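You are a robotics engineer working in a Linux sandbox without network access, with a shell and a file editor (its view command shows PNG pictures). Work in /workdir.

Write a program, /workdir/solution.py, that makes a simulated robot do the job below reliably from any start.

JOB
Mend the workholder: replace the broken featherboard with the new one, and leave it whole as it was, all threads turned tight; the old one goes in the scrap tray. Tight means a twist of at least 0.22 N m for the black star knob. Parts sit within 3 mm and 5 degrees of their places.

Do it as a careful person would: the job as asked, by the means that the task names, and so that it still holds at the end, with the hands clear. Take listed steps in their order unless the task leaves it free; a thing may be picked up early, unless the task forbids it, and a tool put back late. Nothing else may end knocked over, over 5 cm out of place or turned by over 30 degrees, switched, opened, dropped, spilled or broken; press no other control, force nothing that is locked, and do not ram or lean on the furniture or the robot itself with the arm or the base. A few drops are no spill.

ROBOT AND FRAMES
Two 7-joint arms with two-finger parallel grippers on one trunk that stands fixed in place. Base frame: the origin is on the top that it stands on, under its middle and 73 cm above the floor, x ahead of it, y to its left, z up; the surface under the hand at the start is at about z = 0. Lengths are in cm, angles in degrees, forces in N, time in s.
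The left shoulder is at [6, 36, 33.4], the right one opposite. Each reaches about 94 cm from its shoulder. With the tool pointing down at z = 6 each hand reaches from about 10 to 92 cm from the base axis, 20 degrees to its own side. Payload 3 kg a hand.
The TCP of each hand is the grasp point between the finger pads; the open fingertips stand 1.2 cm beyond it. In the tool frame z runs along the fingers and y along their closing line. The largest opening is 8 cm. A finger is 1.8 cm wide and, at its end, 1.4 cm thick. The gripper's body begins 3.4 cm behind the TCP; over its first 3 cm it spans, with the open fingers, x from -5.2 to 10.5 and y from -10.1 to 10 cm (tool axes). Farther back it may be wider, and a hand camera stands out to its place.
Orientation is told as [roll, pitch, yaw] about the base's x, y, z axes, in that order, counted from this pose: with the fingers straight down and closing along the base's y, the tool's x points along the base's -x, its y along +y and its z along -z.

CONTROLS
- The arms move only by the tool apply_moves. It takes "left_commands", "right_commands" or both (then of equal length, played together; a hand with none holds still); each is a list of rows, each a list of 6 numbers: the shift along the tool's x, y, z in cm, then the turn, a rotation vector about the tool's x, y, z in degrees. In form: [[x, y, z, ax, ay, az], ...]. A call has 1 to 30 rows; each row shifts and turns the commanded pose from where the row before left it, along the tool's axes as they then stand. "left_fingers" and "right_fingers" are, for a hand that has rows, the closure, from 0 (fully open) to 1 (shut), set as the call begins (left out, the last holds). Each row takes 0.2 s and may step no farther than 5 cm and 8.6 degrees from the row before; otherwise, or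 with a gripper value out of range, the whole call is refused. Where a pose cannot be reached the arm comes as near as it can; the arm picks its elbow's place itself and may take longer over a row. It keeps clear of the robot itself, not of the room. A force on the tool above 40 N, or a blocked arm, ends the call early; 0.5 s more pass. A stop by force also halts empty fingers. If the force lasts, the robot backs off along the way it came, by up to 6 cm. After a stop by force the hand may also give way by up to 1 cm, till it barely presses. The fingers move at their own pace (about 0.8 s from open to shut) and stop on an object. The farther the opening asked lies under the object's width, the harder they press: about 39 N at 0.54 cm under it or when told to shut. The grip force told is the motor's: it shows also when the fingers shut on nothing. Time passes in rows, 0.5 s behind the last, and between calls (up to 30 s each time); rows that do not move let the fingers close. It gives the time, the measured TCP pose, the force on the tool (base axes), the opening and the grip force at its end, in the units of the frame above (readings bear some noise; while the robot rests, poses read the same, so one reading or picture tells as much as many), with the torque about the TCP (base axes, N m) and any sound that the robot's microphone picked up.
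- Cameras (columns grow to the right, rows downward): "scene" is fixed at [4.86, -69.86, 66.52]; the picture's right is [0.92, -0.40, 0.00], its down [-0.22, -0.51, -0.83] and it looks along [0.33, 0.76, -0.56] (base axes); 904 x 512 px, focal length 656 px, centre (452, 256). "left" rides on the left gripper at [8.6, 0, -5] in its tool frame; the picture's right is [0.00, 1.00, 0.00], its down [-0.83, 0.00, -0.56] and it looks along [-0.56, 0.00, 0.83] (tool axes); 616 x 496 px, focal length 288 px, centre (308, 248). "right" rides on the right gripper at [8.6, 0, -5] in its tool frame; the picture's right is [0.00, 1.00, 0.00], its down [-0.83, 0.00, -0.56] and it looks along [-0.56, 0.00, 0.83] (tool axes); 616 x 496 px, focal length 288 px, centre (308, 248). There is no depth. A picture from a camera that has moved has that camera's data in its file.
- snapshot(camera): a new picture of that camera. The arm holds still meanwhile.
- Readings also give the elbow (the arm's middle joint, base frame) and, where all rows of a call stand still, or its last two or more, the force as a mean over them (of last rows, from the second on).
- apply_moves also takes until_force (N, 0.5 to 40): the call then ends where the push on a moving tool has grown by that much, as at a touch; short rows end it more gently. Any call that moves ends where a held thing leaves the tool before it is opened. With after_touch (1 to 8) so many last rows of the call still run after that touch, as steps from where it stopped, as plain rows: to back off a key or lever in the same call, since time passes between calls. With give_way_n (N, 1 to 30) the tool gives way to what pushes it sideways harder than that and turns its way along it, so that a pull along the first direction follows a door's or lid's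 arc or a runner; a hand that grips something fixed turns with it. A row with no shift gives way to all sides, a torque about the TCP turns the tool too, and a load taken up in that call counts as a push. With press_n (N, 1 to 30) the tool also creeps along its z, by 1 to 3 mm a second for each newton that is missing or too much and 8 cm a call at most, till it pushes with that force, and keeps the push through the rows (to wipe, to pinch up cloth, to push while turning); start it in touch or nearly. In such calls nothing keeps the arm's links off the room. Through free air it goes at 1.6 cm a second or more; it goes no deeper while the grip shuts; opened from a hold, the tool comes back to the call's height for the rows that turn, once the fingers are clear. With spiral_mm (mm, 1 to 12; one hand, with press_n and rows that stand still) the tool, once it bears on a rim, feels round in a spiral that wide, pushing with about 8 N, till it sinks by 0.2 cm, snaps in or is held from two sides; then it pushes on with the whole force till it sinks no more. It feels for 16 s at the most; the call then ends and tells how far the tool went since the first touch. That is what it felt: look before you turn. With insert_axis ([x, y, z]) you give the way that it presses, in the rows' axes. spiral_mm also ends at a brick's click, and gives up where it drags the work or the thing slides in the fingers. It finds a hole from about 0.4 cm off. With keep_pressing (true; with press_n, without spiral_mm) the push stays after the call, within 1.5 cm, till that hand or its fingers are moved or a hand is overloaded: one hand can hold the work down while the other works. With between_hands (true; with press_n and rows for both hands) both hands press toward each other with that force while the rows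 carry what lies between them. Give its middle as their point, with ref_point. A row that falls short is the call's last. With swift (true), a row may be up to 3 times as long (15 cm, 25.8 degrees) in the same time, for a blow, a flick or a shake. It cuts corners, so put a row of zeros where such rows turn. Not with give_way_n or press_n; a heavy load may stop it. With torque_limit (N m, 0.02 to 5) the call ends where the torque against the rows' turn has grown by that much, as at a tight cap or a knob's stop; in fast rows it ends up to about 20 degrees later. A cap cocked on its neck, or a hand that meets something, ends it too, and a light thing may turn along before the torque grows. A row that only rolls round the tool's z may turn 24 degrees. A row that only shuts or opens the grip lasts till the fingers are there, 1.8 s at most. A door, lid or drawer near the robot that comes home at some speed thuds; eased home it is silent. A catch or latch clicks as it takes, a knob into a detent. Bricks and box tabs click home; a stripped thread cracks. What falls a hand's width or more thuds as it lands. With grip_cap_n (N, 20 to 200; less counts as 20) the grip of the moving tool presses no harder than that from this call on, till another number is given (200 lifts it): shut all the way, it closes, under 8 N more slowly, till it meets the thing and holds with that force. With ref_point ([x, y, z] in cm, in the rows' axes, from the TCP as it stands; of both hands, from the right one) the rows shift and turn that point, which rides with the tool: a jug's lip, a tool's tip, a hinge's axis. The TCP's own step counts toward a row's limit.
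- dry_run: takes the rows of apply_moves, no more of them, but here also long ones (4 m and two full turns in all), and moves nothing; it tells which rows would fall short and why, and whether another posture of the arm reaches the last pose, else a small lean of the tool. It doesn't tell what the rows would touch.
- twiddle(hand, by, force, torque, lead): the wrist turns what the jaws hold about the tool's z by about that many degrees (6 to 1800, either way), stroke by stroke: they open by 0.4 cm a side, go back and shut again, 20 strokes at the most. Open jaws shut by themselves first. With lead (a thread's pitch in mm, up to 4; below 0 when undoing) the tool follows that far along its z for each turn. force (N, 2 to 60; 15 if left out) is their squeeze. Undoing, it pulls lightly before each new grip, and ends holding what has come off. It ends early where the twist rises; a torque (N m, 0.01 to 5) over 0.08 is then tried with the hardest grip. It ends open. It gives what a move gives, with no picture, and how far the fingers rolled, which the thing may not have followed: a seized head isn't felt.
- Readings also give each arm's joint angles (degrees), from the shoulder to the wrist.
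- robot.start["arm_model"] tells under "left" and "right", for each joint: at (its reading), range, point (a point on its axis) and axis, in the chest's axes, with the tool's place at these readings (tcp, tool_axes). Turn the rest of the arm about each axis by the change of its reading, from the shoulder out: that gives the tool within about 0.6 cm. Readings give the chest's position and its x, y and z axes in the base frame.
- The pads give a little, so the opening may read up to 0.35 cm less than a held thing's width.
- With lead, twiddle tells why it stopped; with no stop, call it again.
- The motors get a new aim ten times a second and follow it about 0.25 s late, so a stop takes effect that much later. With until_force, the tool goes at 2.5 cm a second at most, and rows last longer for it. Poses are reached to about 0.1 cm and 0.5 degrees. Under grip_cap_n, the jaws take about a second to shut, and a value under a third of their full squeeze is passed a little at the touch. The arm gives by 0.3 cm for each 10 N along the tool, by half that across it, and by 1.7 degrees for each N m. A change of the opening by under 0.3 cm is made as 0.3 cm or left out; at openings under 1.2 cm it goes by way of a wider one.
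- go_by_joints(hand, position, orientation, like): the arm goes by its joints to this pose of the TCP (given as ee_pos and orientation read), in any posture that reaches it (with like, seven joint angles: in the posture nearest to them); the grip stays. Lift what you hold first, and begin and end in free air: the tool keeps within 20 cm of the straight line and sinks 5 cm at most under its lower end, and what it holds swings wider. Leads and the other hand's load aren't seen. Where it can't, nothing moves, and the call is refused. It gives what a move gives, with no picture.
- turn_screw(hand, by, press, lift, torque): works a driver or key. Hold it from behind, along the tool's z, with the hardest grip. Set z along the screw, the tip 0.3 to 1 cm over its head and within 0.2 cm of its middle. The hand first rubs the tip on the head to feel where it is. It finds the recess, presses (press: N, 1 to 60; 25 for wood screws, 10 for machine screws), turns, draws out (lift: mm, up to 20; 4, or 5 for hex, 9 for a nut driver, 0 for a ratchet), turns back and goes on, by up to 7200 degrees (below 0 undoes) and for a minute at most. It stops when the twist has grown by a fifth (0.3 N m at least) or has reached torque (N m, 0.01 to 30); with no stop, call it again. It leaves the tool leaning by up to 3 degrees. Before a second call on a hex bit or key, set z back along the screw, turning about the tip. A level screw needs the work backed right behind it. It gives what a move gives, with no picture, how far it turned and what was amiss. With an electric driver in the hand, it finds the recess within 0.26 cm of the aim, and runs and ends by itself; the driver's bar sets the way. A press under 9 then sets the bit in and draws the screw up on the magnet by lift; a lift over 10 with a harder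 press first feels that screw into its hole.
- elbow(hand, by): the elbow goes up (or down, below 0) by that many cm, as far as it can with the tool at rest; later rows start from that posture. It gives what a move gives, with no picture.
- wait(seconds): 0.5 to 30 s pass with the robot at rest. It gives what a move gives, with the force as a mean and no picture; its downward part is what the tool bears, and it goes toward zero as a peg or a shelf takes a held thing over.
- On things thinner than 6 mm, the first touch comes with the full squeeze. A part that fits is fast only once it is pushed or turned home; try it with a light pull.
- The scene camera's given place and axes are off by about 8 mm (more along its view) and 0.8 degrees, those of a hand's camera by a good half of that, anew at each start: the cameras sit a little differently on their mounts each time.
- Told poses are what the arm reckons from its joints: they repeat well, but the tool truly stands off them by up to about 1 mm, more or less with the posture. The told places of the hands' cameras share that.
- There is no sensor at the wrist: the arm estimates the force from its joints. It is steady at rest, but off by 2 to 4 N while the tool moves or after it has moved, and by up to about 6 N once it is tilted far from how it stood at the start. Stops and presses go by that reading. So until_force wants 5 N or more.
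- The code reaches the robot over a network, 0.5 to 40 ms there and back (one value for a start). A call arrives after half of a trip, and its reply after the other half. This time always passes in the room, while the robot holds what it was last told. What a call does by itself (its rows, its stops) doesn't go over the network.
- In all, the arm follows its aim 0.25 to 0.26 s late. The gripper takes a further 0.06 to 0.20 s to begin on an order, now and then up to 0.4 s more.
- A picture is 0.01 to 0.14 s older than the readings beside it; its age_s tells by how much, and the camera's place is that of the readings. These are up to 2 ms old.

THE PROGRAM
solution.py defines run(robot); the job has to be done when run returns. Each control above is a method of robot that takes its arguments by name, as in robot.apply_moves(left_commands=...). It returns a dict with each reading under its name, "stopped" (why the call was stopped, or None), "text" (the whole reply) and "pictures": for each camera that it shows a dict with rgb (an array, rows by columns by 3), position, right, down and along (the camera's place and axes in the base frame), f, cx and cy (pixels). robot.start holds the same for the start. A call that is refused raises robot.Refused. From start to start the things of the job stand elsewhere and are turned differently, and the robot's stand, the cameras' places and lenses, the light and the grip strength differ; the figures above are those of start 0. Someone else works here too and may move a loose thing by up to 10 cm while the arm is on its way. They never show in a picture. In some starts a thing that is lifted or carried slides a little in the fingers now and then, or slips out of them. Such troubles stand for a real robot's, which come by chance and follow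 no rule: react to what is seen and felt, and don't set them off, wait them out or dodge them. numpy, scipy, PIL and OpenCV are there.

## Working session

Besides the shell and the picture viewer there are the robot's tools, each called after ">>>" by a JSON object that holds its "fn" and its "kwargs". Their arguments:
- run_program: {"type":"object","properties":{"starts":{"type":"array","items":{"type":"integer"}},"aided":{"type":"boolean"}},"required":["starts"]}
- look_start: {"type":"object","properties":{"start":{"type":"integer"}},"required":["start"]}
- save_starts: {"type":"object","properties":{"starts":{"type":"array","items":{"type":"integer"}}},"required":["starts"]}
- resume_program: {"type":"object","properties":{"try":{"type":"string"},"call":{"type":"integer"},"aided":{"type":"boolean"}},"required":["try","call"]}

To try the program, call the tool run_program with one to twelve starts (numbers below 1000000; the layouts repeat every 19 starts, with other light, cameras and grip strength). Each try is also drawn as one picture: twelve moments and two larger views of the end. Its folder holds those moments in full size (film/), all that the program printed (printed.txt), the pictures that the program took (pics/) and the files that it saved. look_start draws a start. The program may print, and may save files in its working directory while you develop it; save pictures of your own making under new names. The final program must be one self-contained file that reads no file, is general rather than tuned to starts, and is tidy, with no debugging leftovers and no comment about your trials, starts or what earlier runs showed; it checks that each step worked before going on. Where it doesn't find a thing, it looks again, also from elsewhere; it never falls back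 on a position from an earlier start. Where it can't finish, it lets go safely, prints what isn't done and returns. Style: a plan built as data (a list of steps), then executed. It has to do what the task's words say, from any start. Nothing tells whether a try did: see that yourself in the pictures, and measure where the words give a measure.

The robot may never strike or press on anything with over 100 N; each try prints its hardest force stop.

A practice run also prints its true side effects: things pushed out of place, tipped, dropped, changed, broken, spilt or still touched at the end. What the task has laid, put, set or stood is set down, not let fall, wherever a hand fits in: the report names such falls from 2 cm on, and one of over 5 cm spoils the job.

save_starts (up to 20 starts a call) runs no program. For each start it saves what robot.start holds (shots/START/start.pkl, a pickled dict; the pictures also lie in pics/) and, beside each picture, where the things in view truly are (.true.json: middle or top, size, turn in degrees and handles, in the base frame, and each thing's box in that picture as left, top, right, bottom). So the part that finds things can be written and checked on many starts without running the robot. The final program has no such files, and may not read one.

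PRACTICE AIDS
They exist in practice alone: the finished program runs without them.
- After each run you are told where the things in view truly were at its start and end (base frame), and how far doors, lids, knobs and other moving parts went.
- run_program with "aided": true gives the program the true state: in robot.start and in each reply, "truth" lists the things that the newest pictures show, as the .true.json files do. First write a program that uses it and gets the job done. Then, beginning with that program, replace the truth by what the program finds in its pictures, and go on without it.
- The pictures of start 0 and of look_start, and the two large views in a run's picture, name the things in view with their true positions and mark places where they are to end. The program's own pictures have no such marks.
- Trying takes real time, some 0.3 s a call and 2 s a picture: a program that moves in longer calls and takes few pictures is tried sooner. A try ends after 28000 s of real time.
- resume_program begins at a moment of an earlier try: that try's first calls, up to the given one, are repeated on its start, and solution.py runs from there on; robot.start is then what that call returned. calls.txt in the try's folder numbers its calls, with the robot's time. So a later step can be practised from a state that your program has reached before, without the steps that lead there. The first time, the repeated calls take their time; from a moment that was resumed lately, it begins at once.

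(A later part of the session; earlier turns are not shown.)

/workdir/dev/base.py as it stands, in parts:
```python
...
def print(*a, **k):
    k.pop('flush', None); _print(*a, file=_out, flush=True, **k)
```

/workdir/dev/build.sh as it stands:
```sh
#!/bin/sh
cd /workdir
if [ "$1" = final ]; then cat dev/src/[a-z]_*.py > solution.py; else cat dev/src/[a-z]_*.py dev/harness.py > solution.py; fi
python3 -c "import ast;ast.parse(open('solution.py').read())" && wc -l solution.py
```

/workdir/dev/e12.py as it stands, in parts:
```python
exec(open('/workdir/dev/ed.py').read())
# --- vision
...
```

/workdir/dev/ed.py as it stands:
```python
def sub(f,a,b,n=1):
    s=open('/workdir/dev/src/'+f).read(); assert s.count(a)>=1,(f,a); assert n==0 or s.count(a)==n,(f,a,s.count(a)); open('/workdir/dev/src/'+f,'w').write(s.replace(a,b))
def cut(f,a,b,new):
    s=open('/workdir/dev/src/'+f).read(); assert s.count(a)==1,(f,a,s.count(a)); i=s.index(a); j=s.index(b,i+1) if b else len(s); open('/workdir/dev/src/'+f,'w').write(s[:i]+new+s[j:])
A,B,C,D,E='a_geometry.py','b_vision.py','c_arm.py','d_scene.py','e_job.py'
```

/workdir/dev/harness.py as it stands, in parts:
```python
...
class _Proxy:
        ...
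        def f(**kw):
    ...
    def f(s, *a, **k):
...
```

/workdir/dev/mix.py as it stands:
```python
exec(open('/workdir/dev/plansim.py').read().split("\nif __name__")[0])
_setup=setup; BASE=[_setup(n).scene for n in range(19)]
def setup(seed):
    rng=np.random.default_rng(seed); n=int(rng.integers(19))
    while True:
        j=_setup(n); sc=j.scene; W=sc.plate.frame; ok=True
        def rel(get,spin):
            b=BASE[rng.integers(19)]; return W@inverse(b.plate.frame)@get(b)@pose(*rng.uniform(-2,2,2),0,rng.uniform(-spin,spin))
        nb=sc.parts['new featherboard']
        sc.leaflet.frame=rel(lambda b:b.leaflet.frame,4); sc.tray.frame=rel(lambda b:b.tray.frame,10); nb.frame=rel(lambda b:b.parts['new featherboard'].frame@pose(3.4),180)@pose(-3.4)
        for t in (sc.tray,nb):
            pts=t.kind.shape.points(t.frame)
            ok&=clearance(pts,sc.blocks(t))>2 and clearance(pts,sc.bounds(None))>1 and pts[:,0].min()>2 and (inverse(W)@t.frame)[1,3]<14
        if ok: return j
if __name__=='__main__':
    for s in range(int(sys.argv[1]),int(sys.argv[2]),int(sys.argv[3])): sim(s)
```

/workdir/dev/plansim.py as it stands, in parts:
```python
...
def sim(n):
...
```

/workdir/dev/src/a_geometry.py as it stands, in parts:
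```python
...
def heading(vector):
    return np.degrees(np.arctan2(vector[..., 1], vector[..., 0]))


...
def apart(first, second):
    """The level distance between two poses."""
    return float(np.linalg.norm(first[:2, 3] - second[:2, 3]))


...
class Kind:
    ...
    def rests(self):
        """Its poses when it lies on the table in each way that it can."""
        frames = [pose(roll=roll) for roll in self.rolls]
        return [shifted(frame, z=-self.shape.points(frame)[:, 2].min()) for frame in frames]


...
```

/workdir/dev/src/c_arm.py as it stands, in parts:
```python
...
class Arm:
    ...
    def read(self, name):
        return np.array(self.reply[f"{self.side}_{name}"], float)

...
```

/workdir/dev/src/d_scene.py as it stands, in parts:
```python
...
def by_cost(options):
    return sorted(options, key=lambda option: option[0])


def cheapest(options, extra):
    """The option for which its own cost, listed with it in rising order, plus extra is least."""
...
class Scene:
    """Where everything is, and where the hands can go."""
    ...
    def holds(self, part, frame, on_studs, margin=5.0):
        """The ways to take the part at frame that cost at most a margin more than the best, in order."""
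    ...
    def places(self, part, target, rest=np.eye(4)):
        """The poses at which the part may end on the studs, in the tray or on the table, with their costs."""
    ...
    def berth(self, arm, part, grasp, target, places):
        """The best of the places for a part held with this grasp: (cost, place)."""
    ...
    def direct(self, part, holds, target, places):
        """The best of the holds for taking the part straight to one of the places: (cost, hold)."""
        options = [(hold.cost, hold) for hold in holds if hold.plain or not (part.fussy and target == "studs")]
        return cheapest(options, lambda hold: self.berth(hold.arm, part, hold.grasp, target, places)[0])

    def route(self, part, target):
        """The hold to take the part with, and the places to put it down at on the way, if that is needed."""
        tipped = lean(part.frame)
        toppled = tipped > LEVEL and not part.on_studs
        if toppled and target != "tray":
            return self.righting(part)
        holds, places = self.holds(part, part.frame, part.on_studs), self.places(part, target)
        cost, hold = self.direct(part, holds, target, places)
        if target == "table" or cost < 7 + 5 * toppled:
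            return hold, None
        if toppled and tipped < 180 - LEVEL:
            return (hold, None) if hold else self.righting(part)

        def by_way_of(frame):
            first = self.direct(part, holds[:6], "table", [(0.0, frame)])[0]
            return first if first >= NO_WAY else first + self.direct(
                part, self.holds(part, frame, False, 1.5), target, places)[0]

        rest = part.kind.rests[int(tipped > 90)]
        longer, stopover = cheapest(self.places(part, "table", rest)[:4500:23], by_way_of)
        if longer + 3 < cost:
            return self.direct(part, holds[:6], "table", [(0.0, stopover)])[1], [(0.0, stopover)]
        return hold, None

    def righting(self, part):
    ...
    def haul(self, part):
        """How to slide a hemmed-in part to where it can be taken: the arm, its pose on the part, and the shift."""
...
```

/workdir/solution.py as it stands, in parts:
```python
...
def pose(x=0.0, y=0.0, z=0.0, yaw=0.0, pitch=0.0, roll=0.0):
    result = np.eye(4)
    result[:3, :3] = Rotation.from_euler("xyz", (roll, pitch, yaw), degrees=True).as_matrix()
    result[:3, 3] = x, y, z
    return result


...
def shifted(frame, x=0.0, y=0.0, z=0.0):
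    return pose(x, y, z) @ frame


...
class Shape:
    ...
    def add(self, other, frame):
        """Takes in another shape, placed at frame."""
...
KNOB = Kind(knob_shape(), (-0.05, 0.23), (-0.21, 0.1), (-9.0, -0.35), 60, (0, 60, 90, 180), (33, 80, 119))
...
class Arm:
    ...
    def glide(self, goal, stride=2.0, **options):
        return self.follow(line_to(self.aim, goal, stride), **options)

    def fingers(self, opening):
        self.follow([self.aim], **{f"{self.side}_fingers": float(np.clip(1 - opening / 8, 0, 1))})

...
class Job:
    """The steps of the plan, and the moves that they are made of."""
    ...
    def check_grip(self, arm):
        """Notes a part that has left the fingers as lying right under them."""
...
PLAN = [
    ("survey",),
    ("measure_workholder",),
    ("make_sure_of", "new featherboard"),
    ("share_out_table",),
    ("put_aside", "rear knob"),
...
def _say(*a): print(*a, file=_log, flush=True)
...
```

View /workdir/m.png

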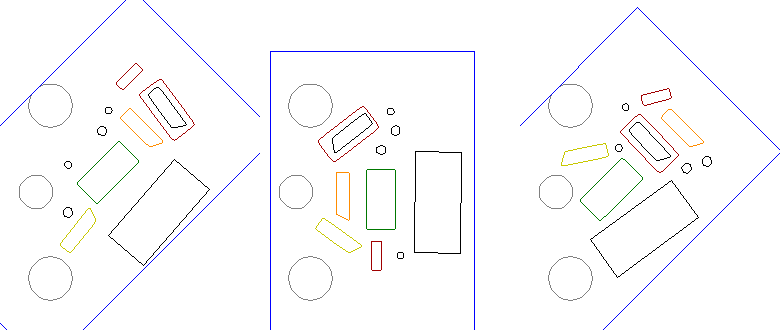

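```bash
cd /workdir && python3 - <<'EOF'
exec(open('/workdir/dev/ed.py').read())
sub(D,'''        rest = part.kind.rests[int(tipped > 90)]
        longer, stopover = cheapest(self.places(part, "table", rest)[:4500:23], by_way_of)
        if longer + 3 < cost:
            return self.direct(part, holds[:6], "table", [(0.0, stopover)])[1], [(0.0, stopover)]
        return hold, None
''','''        free = self.places(part, "table", part.kind.rests[int(tipped > 90)])
        longer, stopover = cheapest(free[:4500:23], by_way_of)
        if longer + 3 < cost:
            return self.direct(part, holds[:6], "table", [(0.0, stopover)])[1], [(0.0, stopover)]
        if hold:
            return hold, None
        nearer = by_cost((cost - 2 * frame[:, 0] @ places[0][1][:, 0] + 2, frame) for cost, frame in free
                         if apart(frame, part.frame) > 8)
        return self.direct(part, holds, "table", nearer)[1], nearer
''')
EOF
export OMP_NUM_THREADS=1; python3 - <<'EOF'
exec(open('/workdir/dev/mix.py').read().split("\nif __name__")[0])
for s in (145,147,180): sim(s)
EOF
```

```text
145 rk:L0+2 fk:R2+1 rw:R0+1 fw:R0+2 of:L0+2 s:L0+2 bf:L0+2 nf:L2+8> nf:L0+0 s:L0+0 of:L0+0 fw:R1+0 rw:R0+0 fk:R0+0 rk:L1+0 cpu 44
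147 rk:L0+1 fk:L0+2 rw:L0+3 fw:L0+3 of:L0+1 s:L0+2 bf:R3+0> bf:R2+4 nf:L11+9> nf:R1+0 s:L0+0 of:L0+0 fw:L0+0 rw:L0+0 fk:L0+0 rk:L0+0 cpu 49
180 rk:L0+4 fk:L0+4 rw:R2+2 fw:R0+3 of:L0+3 s:L0+3 bf:L0+2 new feat:FAIL
```

```bash
cd /workdir && export OMP_NUM_THREADS=1; python3 - <<'EOF'
exec(open('/workdir/dev/mix.py').read().split("\nif __name__")[0])
_route=Scene.route
def route(s,p,t):
    r=_route(s,p,t)
    if r[0] is None:
        H=s.holds(p,p.frame,False); free=s.places(p,'table'); print(len(H),len(free),[(h.arm.side,round(h.cost,1),h.plain) for h in H[:6]], s.haul(p) is not None)
        print([ (round(c,1),f[:2,3].round().tolist(),round(heading(f[:,0]))) for c,f in free[::max(len(free)//8,1)]])
        print([s.berth(h.arm,p,h.grasp,'table',free)[0] for h in H[:4]])
    return r
Scene.route=route
sim(180)
EOF
```

```text
41 13 [('right', np.float64(6.0), np.False_), ('right', np.float64(6.6), np.False_), ('right', np.float64(6.8), np.False_), ('right', np.float64(6.8), np.False_), ('right', np.float64(6.9), np.False_), ('right', np.float64(7.2), np.False_)] True
[(np.float64(1.8), [18.0, 24.0], -135), (np.float64(2.0), [18.0, 21.0], -135), (np.float64(2.2), [15.0, 21.0], 45), (np.float64(2.2), [15.0, 18.0], 45), (np.float64(2.2), [15.0, 18.0], -105), (np.float64(2.3), [16.0, 20.0], -105), (np.float64(2.3), [16.0, 23.0], 45), (np.float64(2.3), [19.0, 23.0], 75), (np.float64(2.3), [19.0, 25.0], -135), (np.float64(2.3), [18.0, 18.0], 75), (np.float64(2.3), [19.0, 20.0], 75), (np.float64(2.3), [19.0, 23.0], -105), (np.float64(2.5), [21.0, 27.0], -105)]
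[100.0, np.float64(6.336857882920489), np.float64(5.75770259739134), np.float64(4.441783770557478)]
180 rk:L0+4 fk:L0+4 rw:R2+2 fw:R0+3 of:L0+3 s:L0+3 bf:L0+2 new feat:FAIL
```

```bash
cd /workdir && python3 - <<'EOF'
exec(open('/workdir/dev/ed.py').read())
sub(D,'''                         if apart(frame, part.frame) > 8)
''','''                         if apart(frame, part.frame) > 8 or frame[:, 0] @ part.frame[:, 0] < 0.9)
''')
EOF
export OMP_NUM_THREADS=1; python3 - <<'EOF'
exec(open('/workdir/dev/mix.py').read().split("\nif __name__")[0])
sim(180)
EOF
grep -n "resume\|RESUME" dev/*.py dev/*.sh | head
```

```text
180 rk:L0+4 fk:L0+4 rw:R2+2 fw:R0+3 of:L0+3 s:L0+3 bf:L0+2 nf:R7+8> new feat:FAIL
```

```bash
cd /workdir && cat > dev/inj_lift.py <<'EOF'

_rng = np.random.default_rng()
_dropped = set()
_take = Job.take
def _take2(self, part, target):
    was = part.on_studs
    arm = _take(self, part, target)
    if was and part.name not in _dropped and _rng.random() < (0.8 if part.kind is KNOB else 0.4):
        _dropped.add(part.name)
        tilt = _rng.uniform(5, 35) * _rng.choice([-1, 1])
        _say("!! INJECT drop", part.name, round(tilt))
        arm.glide(shifted(arm.aim @ pose(pitch=tilt), *_rng.uniform(-1, 1, 2), _rng.uniform(-0.5, 0.5)))
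        arm.fingers(8); arm.fingers(0)
        self.check_grip(arm)
    return arm
Job.take = _take2
PLAN[:] = PLAN[:9] + PLAN[-1:]
EOF
dev/build.sh; cat dev/inj_lift.py >> solution.py
```

```text
2069 solution.py
```

>>> {"fn": "run_program", "kwargs": {"starts": [41,57,59,62,68,72,74,75], "aided": true}}

```text
start 41: the program ran to its end; ended at 1115 s after 388 calls; force stops 0; side effects: none; picture: runs/025_start41/film.png
truly, at the start (base frame, cm): new featherboard middle [41.0, -37.4, 0.7], turned -111.0 degrees; walnut spacer middle [40.5, -4.5, 4.2], turned -90.0 degrees; orange featherboard middle [40.5, -7.9, 5.9], turned -90.0 degrees; thick brass washer middle [40.5, -0.5, 7.0], turned -90.0 degrees; thick brass washer middle [40.5, -8.5, 7.0], turned -90.0 degrees; black star knob middle [40.5, -0.5, 8.7], turned -90.0 degrees; black star knob middle [40.5, -8.5, 8.7], turned -90.0 degrees; broken featherboard middle [40.5, -7.9, 2.5], turned -90.0 degrees; featherboard leaflet middle [64.6, 4.1, 13.3], turned -93.0 degrees; scrap tray middle [34.0, 23.5, 1.5], turned -70.0 degrees
truly, at the end (base frame, cm): new featherboard middle [41.0, -37.4, 0.7], turned -111.0 degrees; walnut spacer middle [40.5, -4.5, 4.2], turned -90.0 degrees; orange featherboard middle [40.5, -8.0, 5.9], turned -90.0 degrees; thick brass washer middle [42.4, 10.4, 0.4], turned -113.0 degrees; thick brass washer middle [52.7, -10.3, 0.4], turned 24.0 degrees; black star knob middle [56.7, -45.5, 1.4], turned 60.0 degrees; black star knob middle [22.6, 8.5, 1.4], turned 0.0 degrees; broken featherboard middle [40.5, -7.9, 2.5], turned -90.0 degrees; feather scrap top [34.0, 23.5, 0.4], turned -70.0 degrees
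Stopped: there is no way to take the front washer. Not done: put_aside front washer; put_aside orange featherboard; withdraw

start 57: the program ran to its end; ended at 772 s after 231 calls; force stops 0; side effects: none; picture: runs/025_start57/film.png
truly, at the start (base frame, cm): new featherboard middle [20.1, -15.5, 0.7], turned 40.0 degrees; walnut spacer middle [40.5, 5.5, 4.2], turned -90.0 degrees; orange featherboard middle [40.5, 2.1, 5.9], turned -90.0 degrees; thick brass washer middle [40.5, 9.5, 7.0], turned -90.0 degrees; thick brass washer middle [40.5, 1.5, 7.0], turned -90.0 degrees; black star knob middle [40.5, 9.5, 8.7], turned -90.0 degrees; black star knob middle [40.5, 1.5, 8.7], turned -90.0 degrees; broken featherboard middle [40.5, 2.1, 2.5], turned -90.0 degrees; feather scrap top [48.2, 34.5, 0.4], turned -74.0 degrees; scrap tray middle [48.2, 34.5, 1.5], turned -74.0 degrees; featherboard leaflet middle [66.5, 2.3, 13.3], turned -92.0 degrees
truly, at the end (base frame, cm): new featherboard middle [20.1, -15.5, 0.7], turned 40.0 degrees; walnut spacer middle [40.5, 5.5, 4.2], turned -90.0 degrees; orange featherboard middle [40.5, 2.1, 5.9], turned -90.0 degrees; thick brass washer middle [40.5, 9.5, 7.0], turned -90.0 degrees; thick brass washer middle [40.5, 1.4, 7.0], turned -88.0 degrees; black star knob middle [40.8, 20.7, 1.4], turned -31.0 degrees; black star knob middle [54.7, 3.7, 1.9], turned 127.0 degrees; broken featherboard middle [40.5, 2.1, 2.5], turned -90.0 degrees; feather scrap top [48.2, 34.5, 0.4], turned -74.0 degrees
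Stopped: there is no way to take the front knob. Not done: put_aside front knob; put_aside rear washer; put_aside front washer; put_aside orange featherboard; withdraw

start 59: the program ran to its end; ended at 1110 s after 373 calls; force stops 0; side effects: none; picture: runs/025_start59/film.png
truly, at the start (base frame, cm): new featherboard middle [29.2, -1.5, 0.7], turned 121.0 degrees; walnut spacer middle [35.5, 25.5, 4.2], turned -90.0 degrees; orange featherboard middle [35.5, 22.1, 5.9], turned -90.0 degrees; thick brass washer middle [35.5, 29.5, 7.0], turned -90.0 degrees; thick brass washer middle [35.5, 21.5, 7.0], turned -90.0 degrees; black star knob middle [35.5, 29.5, 8.7], turned -90.0 degrees; black star knob middle [35.5, 21.5, 8.7], turned -90.0 degrees; broken featherboard middle [35.5, 22.1, 2.5], turned -90.0 degrees; feather scrap top [36.4, 50.4, 0.4], turned -91.0 degrees; scrap tray middle [36.4, 50.4, 1.5], turned -91.0 degrees; featherboard leaflet middle [57.9, 18.5, 13.3], turned -102.0 degrees
truly, at the end (base frame, cm): new featherboard middle [29.2, -1.5, 0.7], turned 121.0 degrees; walnut spacer middle [35.5, 25.5, 4.2], turned -90.0 degrees; orange featherboard middle [46.4, 26.4, 0.7], turned -102.0 degrees; thick brass washer middle [35.6, -17.6, 0.4], turned 83.0 degrees; thick brass washer middle [41.1, -4.6, 0.4], turned -10.0 degrees; black star knob middle [49.7, -13.6, 1.4], turned 149.0 degrees; black star knob middle [23.5, 12.6, 1.4], turned 151.0 degrees; broken featherboard middle [35.5, 22.1, 2.5], turned -90.0 degrees; feather scrap top [36.5, 50.7, 0.4], turned -90.0 degrees
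Stopped: there is no way to take the orange featherboard. Not done: put_aside orange featherboard; withdraw

start 62: the program ran to its end; ended at 713 s after 240 calls; force stops 0; side effects: none; picture: runs/025_start62/film.png
truly, at the start (base frame, cm): new featherboard middle [41.5, -14.9, 0.7], turned -60.0 degrees; walnut spacer middle [40.5, 20.5, 4.2], turned -90.0 degrees; orange featherboard middle [40.5, 17.1, 5.9], turned -90.0 degrees; thick brass washer middle [40.5, 24.5, 7.0], turned -90.0 degrees; thick brass washer middle [40.5, 16.5, 7.0], turned -90.0 degrees; black star knob middle [40.5, 24.5, 8.7], turned -90.0 degrees; black star knob middle [40.5, 16.5, 8.7], turned -90.0 degrees; broken featherboard middle [40.5, 17.1, 2.5], turned -90.0 degrees; feather scrap top [35.3, 40.2, 0.4], turned -68.0 degrees; featherboard leaflet middle [64.0, 26.2, 13.3], turned -90.0 degrees; scrap tray middle [35.3, 40.2, 1.5], turned -68.0 degrees
truly, at the end (base frame, cm): new featherboard middle [41.5, -14.9, 0.7], turned -60.0 degrees; walnut spacer middle [40.5, 20.5, 4.2], turned -90.0 degrees; orange featherboard middle [40.5, 17.1, 5.9], turned -90.0 degrees; thick brass washer middle [40.5, 24.5, 7.0], turned -90.0 degrees; thick brass washer middle [40.5, 16.5, 7.0], turned -90.0 degrees; black star knob middle [32.4, -0.7, 1.4], turned -34.0 degrees; black star knob middle [12.1, 22.8, 1.6], turned 156.0 degrees; broken featherboard middle [40.5, 17.1, 2.5], turned -90.0 degrees; feather scrap top [35.3, 40.2, 0.4], turned -68.0 degrees
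Stopped: there is no way to take the front knob. Not done: put_aside front knob; put_aside rear washer; put_aside front washer; put_aside orange featherboard; withdraw

start 68: the program ran to its end; ended at 729 s after 288 calls; force stops 3, the hardest at 40 N; side effects: none; picture: runs/025_start68/film.png
truly, at the start (base frame, cm): new featherboard middle [27.7, 33.6, 0.7], turned 159.0 degrees; walnut spacer middle [53.7, 31.8, 4.2], turned -135.0 degrees; orange featherboard middle [51.3, 29.4, 5.9], turned -135.0 degrees; thick brass washer middle [56.6, 34.6, 7.0], turned -135.0 degrees; thick brass washer middle [50.9, 29.0, 7.0], turned -135.0 degrees; black star knob middle [56.6, 34.6, 8.7], turned -135.0 degrees; black star knob middle [50.9, 29.0, 8.7], turned -135.0 degrees; broken featherboard middle [51.3, 29.4, 2.5], turned -135.0 degrees; feather scrap top [71.9, 56.3, 0.4], turned -124.0 degrees; featherboard leaflet middle [62.4, 13.4, 13.3], turned -138.0 degrees; scrap tray middle [71.9, 56.3, 1.5], turned -124.0 degrees
truly, at the end (base frame, cm): 
The workholder is mended.

start 72: the program ran to its end; ended at 1123 s after 384 calls; force stops 0; side effects: none; picture: runs/025_start72/film.png
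truly, at the start (base frame, cm): new featherboard middle [37.3, -0.7, 0.7], turned 31.0 degrees; walnut spacer middle [40.5, 25.5, 4.2], turned -90.0 degrees; orange featherboard middle [40.5, 22.1, 5.9], turned -90.0 degrees; thick brass washer middle [40.5, 29.5, 7.0], turned -90.0 degrees; thick brass washer middle [40.5, 21.5, 7.0], turned -90.0 degrees; black star knob middle [40.5, 29.5, 8.7], turned -90.0 degrees; black star knob middle [40.5, 21.5, 8.7], turned -90.0 degrees; broken featherboard middle [40.5, 22.1, 2.5], turned -90.0 degrees; feather scrap top [30.1, 55.0, 0.4], turned -114.0 degrees; featherboard leaflet middle [65.1, 11.2, 13.3], turned -91.0 degrees; scrap tray middle [30.1, 55.0, 1.5], turned -114.0 degrees
truly, at the end (base frame, cm): new featherboard middle [37.3, -0.7, 0.7], turned 31.0 degrees; walnut spacer middle [40.5, 25.5, 4.2], turned -90.0 degrees; orange featherboard middle [49.2, 22.2, 1.6], turned -90.0 degrees; thick brass washer middle [18.7, 14.2, 0.4], turned 98.0 degrees; thick brass washer middle [28.5, 28.6, 0.4], turned 83.0 degrees; black star knob middle [24.6, 20.2, 1.4], turned 150.0 degrees; black star knob middle [46.8, -19.5, 1.4], turned 30.0 degrees; broken featherboard middle [40.5, 22.1, 2.5], turned -90.0 degrees; feather scrap top [30.0, 55.4, 0.4], turned -113.0 degrees
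Stopped: there is no way to take the orange featherboard. Not done: put_aside orange featherboard; withdraw

start 74: the program ran to its end; ended at 673 s after 176 calls; force stops 0; side effects: none; picture: runs/025_start74/film.png
truly, at the start (base frame, cm): new featherboard middle [27.3, -31.2, 0.7], turned -34.0 degrees; walnut spacer middle [40.5, 5.5, 4.2], turned -90.0 degrees; orange featherboard middle [40.5, 2.1, 5.9], turned -90.0 degrees; thick brass washer middle [40.5, 9.5, 7.0], turned -90.0 degrees; thick brass washer middle [40.5, 1.5, 7.0], turned -90.0 degrees; black star knob middle [40.5, 9.5, 8.7], turned -90.0 degrees; black star knob middle [40.5, 1.5, 8.7], turned -90.0 degrees; broken featherboard middle [40.5, 2.1, 2.5], turned -90.0 degrees; featherboard leaflet middle [59.7, 3.3, 13.3], turned -92.0 degrees; scrap tray middle [39.5, 32.1, 1.5], turned -90.0 degrees
truly, at the end (base frame, cm): new featherboard middle [27.3, -31.2, 0.7], turned -34.0 degrees; walnut spacer middle [40.5, 5.5, 4.2], turned -90.0 degrees; orange featherboard middle [40.5, 2.1, 5.9], turned -90.0 degrees; thick brass washer middle [40.5, 9.5, 7.0], turned -90.0 degrees; thick brass washer middle [40.5, 1.5, 7.0], turned -90.0 degrees; black star knob middle [9.6, 19.9, 1.9], turned 81.0 degrees; black star knob middle [40.5, 1.5, 8.7], turned -90.0 degrees; broken featherboard middle [40.5, 2.1, 2.5], turned -90.0 degrees; feather scrap top [39.5, 32.1, 0.4], turned -90.0 degrees
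Stopped: there is no way to take the rear knob. Not done: put_aside rear knob; put_aside front knob; put_aside rear washer; put_aside front washer; put_aside orange featherboard; withdraw

start 75: the program ran to its end; ended at 597 s after 160 calls; force stops 0; side effects: none; picture: runs/025_start75/film.png
truly, at the start (base frame, cm): new featherboard middle [26.8, -18.4, 0.7], turned -71.0 degrees; walnut spacer middle [40.5, -4.5, 4.2], turned -90.0 degrees; orange featherboard middle [40.5, -7.9, 5.9], turned -90.0 degrees; thick brass washer middle [40.5, -0.5, 7.0], turned -90.0 degrees; thick brass washer middle [40.5, -8.5, 7.0], turned -90.0 degrees; black star knob middle [40.5, -0.5, 8.7], turned -90.0 degrees; black star knob middle [40.5, -8.5, 8.7], turned -90.0 degrees; broken featherboard middle [40.5, -7.9, 2.5], turned -90.0 degrees; featherboard leaflet middle [63.7, -8.2, 13.3], turned -91.0 degrees; scrap tray middle [33.6, 19.4, 1.5], turned -114.0 degrees
truly, at the end (base frame, cm): new featherboard middle [26.8, -18.4, 0.7], turned -71.0 degrees; walnut spacer middle [40.5, -4.5, 4.2], turned -90.0 degrees; orange featherboard middle [40.5, -7.9, 5.9], turned -90.0 degrees; thick brass washer middle [40.5, -0.5, 7.0], turned -90.0 degrees; thick brass washer middle [40.5, -8.5, 7.0], turned -90.0 degrees; black star knob middle [50.8, -2.3, 1.4], turned 13.0 degrees; black star knob middle [40.5, -8.5, 8.7], turned -90.0 degrees; broken featherboard middle [40.5, -7.9, 2.5], turned -90.0 degrees; feather scrap top [33.6, 19.4, 0.4], turned -114.0 degrees
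Stopped: there is no way to take the rear knob. Not done: put_aside rear knob; put_aside front knob; put_aside rear washer; put_aside front washer; put_aside orange featherboard; withdraw
```

```bash
cd /workdir; cat dev/build.sh; dev/build.sh; wc -l dev/src/*.py solution.py; ls; ls dev
```

```text
#!/bin/sh
cd /workdir
if [ "$1" = final ]; then cat dev/src/[a-z]_*.py > solution.py; else cat dev/src/[a-z]_*.py dev/harness.py > solution.py; fi
python3 -c "import ast;ast.parse(open('solution.py').read())" && wc -l solution.py
2069 solution.py
   348 dev/src/a_geometry.py
   327 dev/src/b_vision.py
   226 dev/src/c_arm.py
   408 dev/src/d_scene.py
   680 dev/src/e_job.py
  2069 solution.py
  4058 total
dev
layouts.txt
m.png
m0.png
m1.png
pics
runs
shots
solution.py
start0
base.py
build.sh
bundle.pkl
bundle.py
calls.py
colstat.py
data.py
e1.py
e10.py
e11.py
e12.py
e2.py
e3.py
e4.py
e5.py
e6.py
e7.py
e8.py
e9.py
ed.py
harness.py
hh.sh
hunts.py
inj_drag.py
inj_drop.py
inj_flip.py
inj_lift.py
lay.pkl
lg.sh
lib.py
mix.py
mklay.py
mont.py
mount0.pkl
mount1.pkl
mount11.pkl
mount2.pkl
mount3.pkl
mount4.pkl
mount6.pkl
mount9.pkl
ortho.py
ov.sh
plansim.py
rect.py
slips.py
src
src_v1
src_v2
src_v3
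src_v4
src_v5
sv.py
sv.sh
sv2.py
t1.py
t10.py
t11.py
t12.py
t13.py
t14.py
t15.py
t16.py
t17.py
t18.py
t19.py
t2.py
t20.py
t3.py
t4.py
t5.py
t6.py
t7.py
t8.py
t9.py
tr.sh
```

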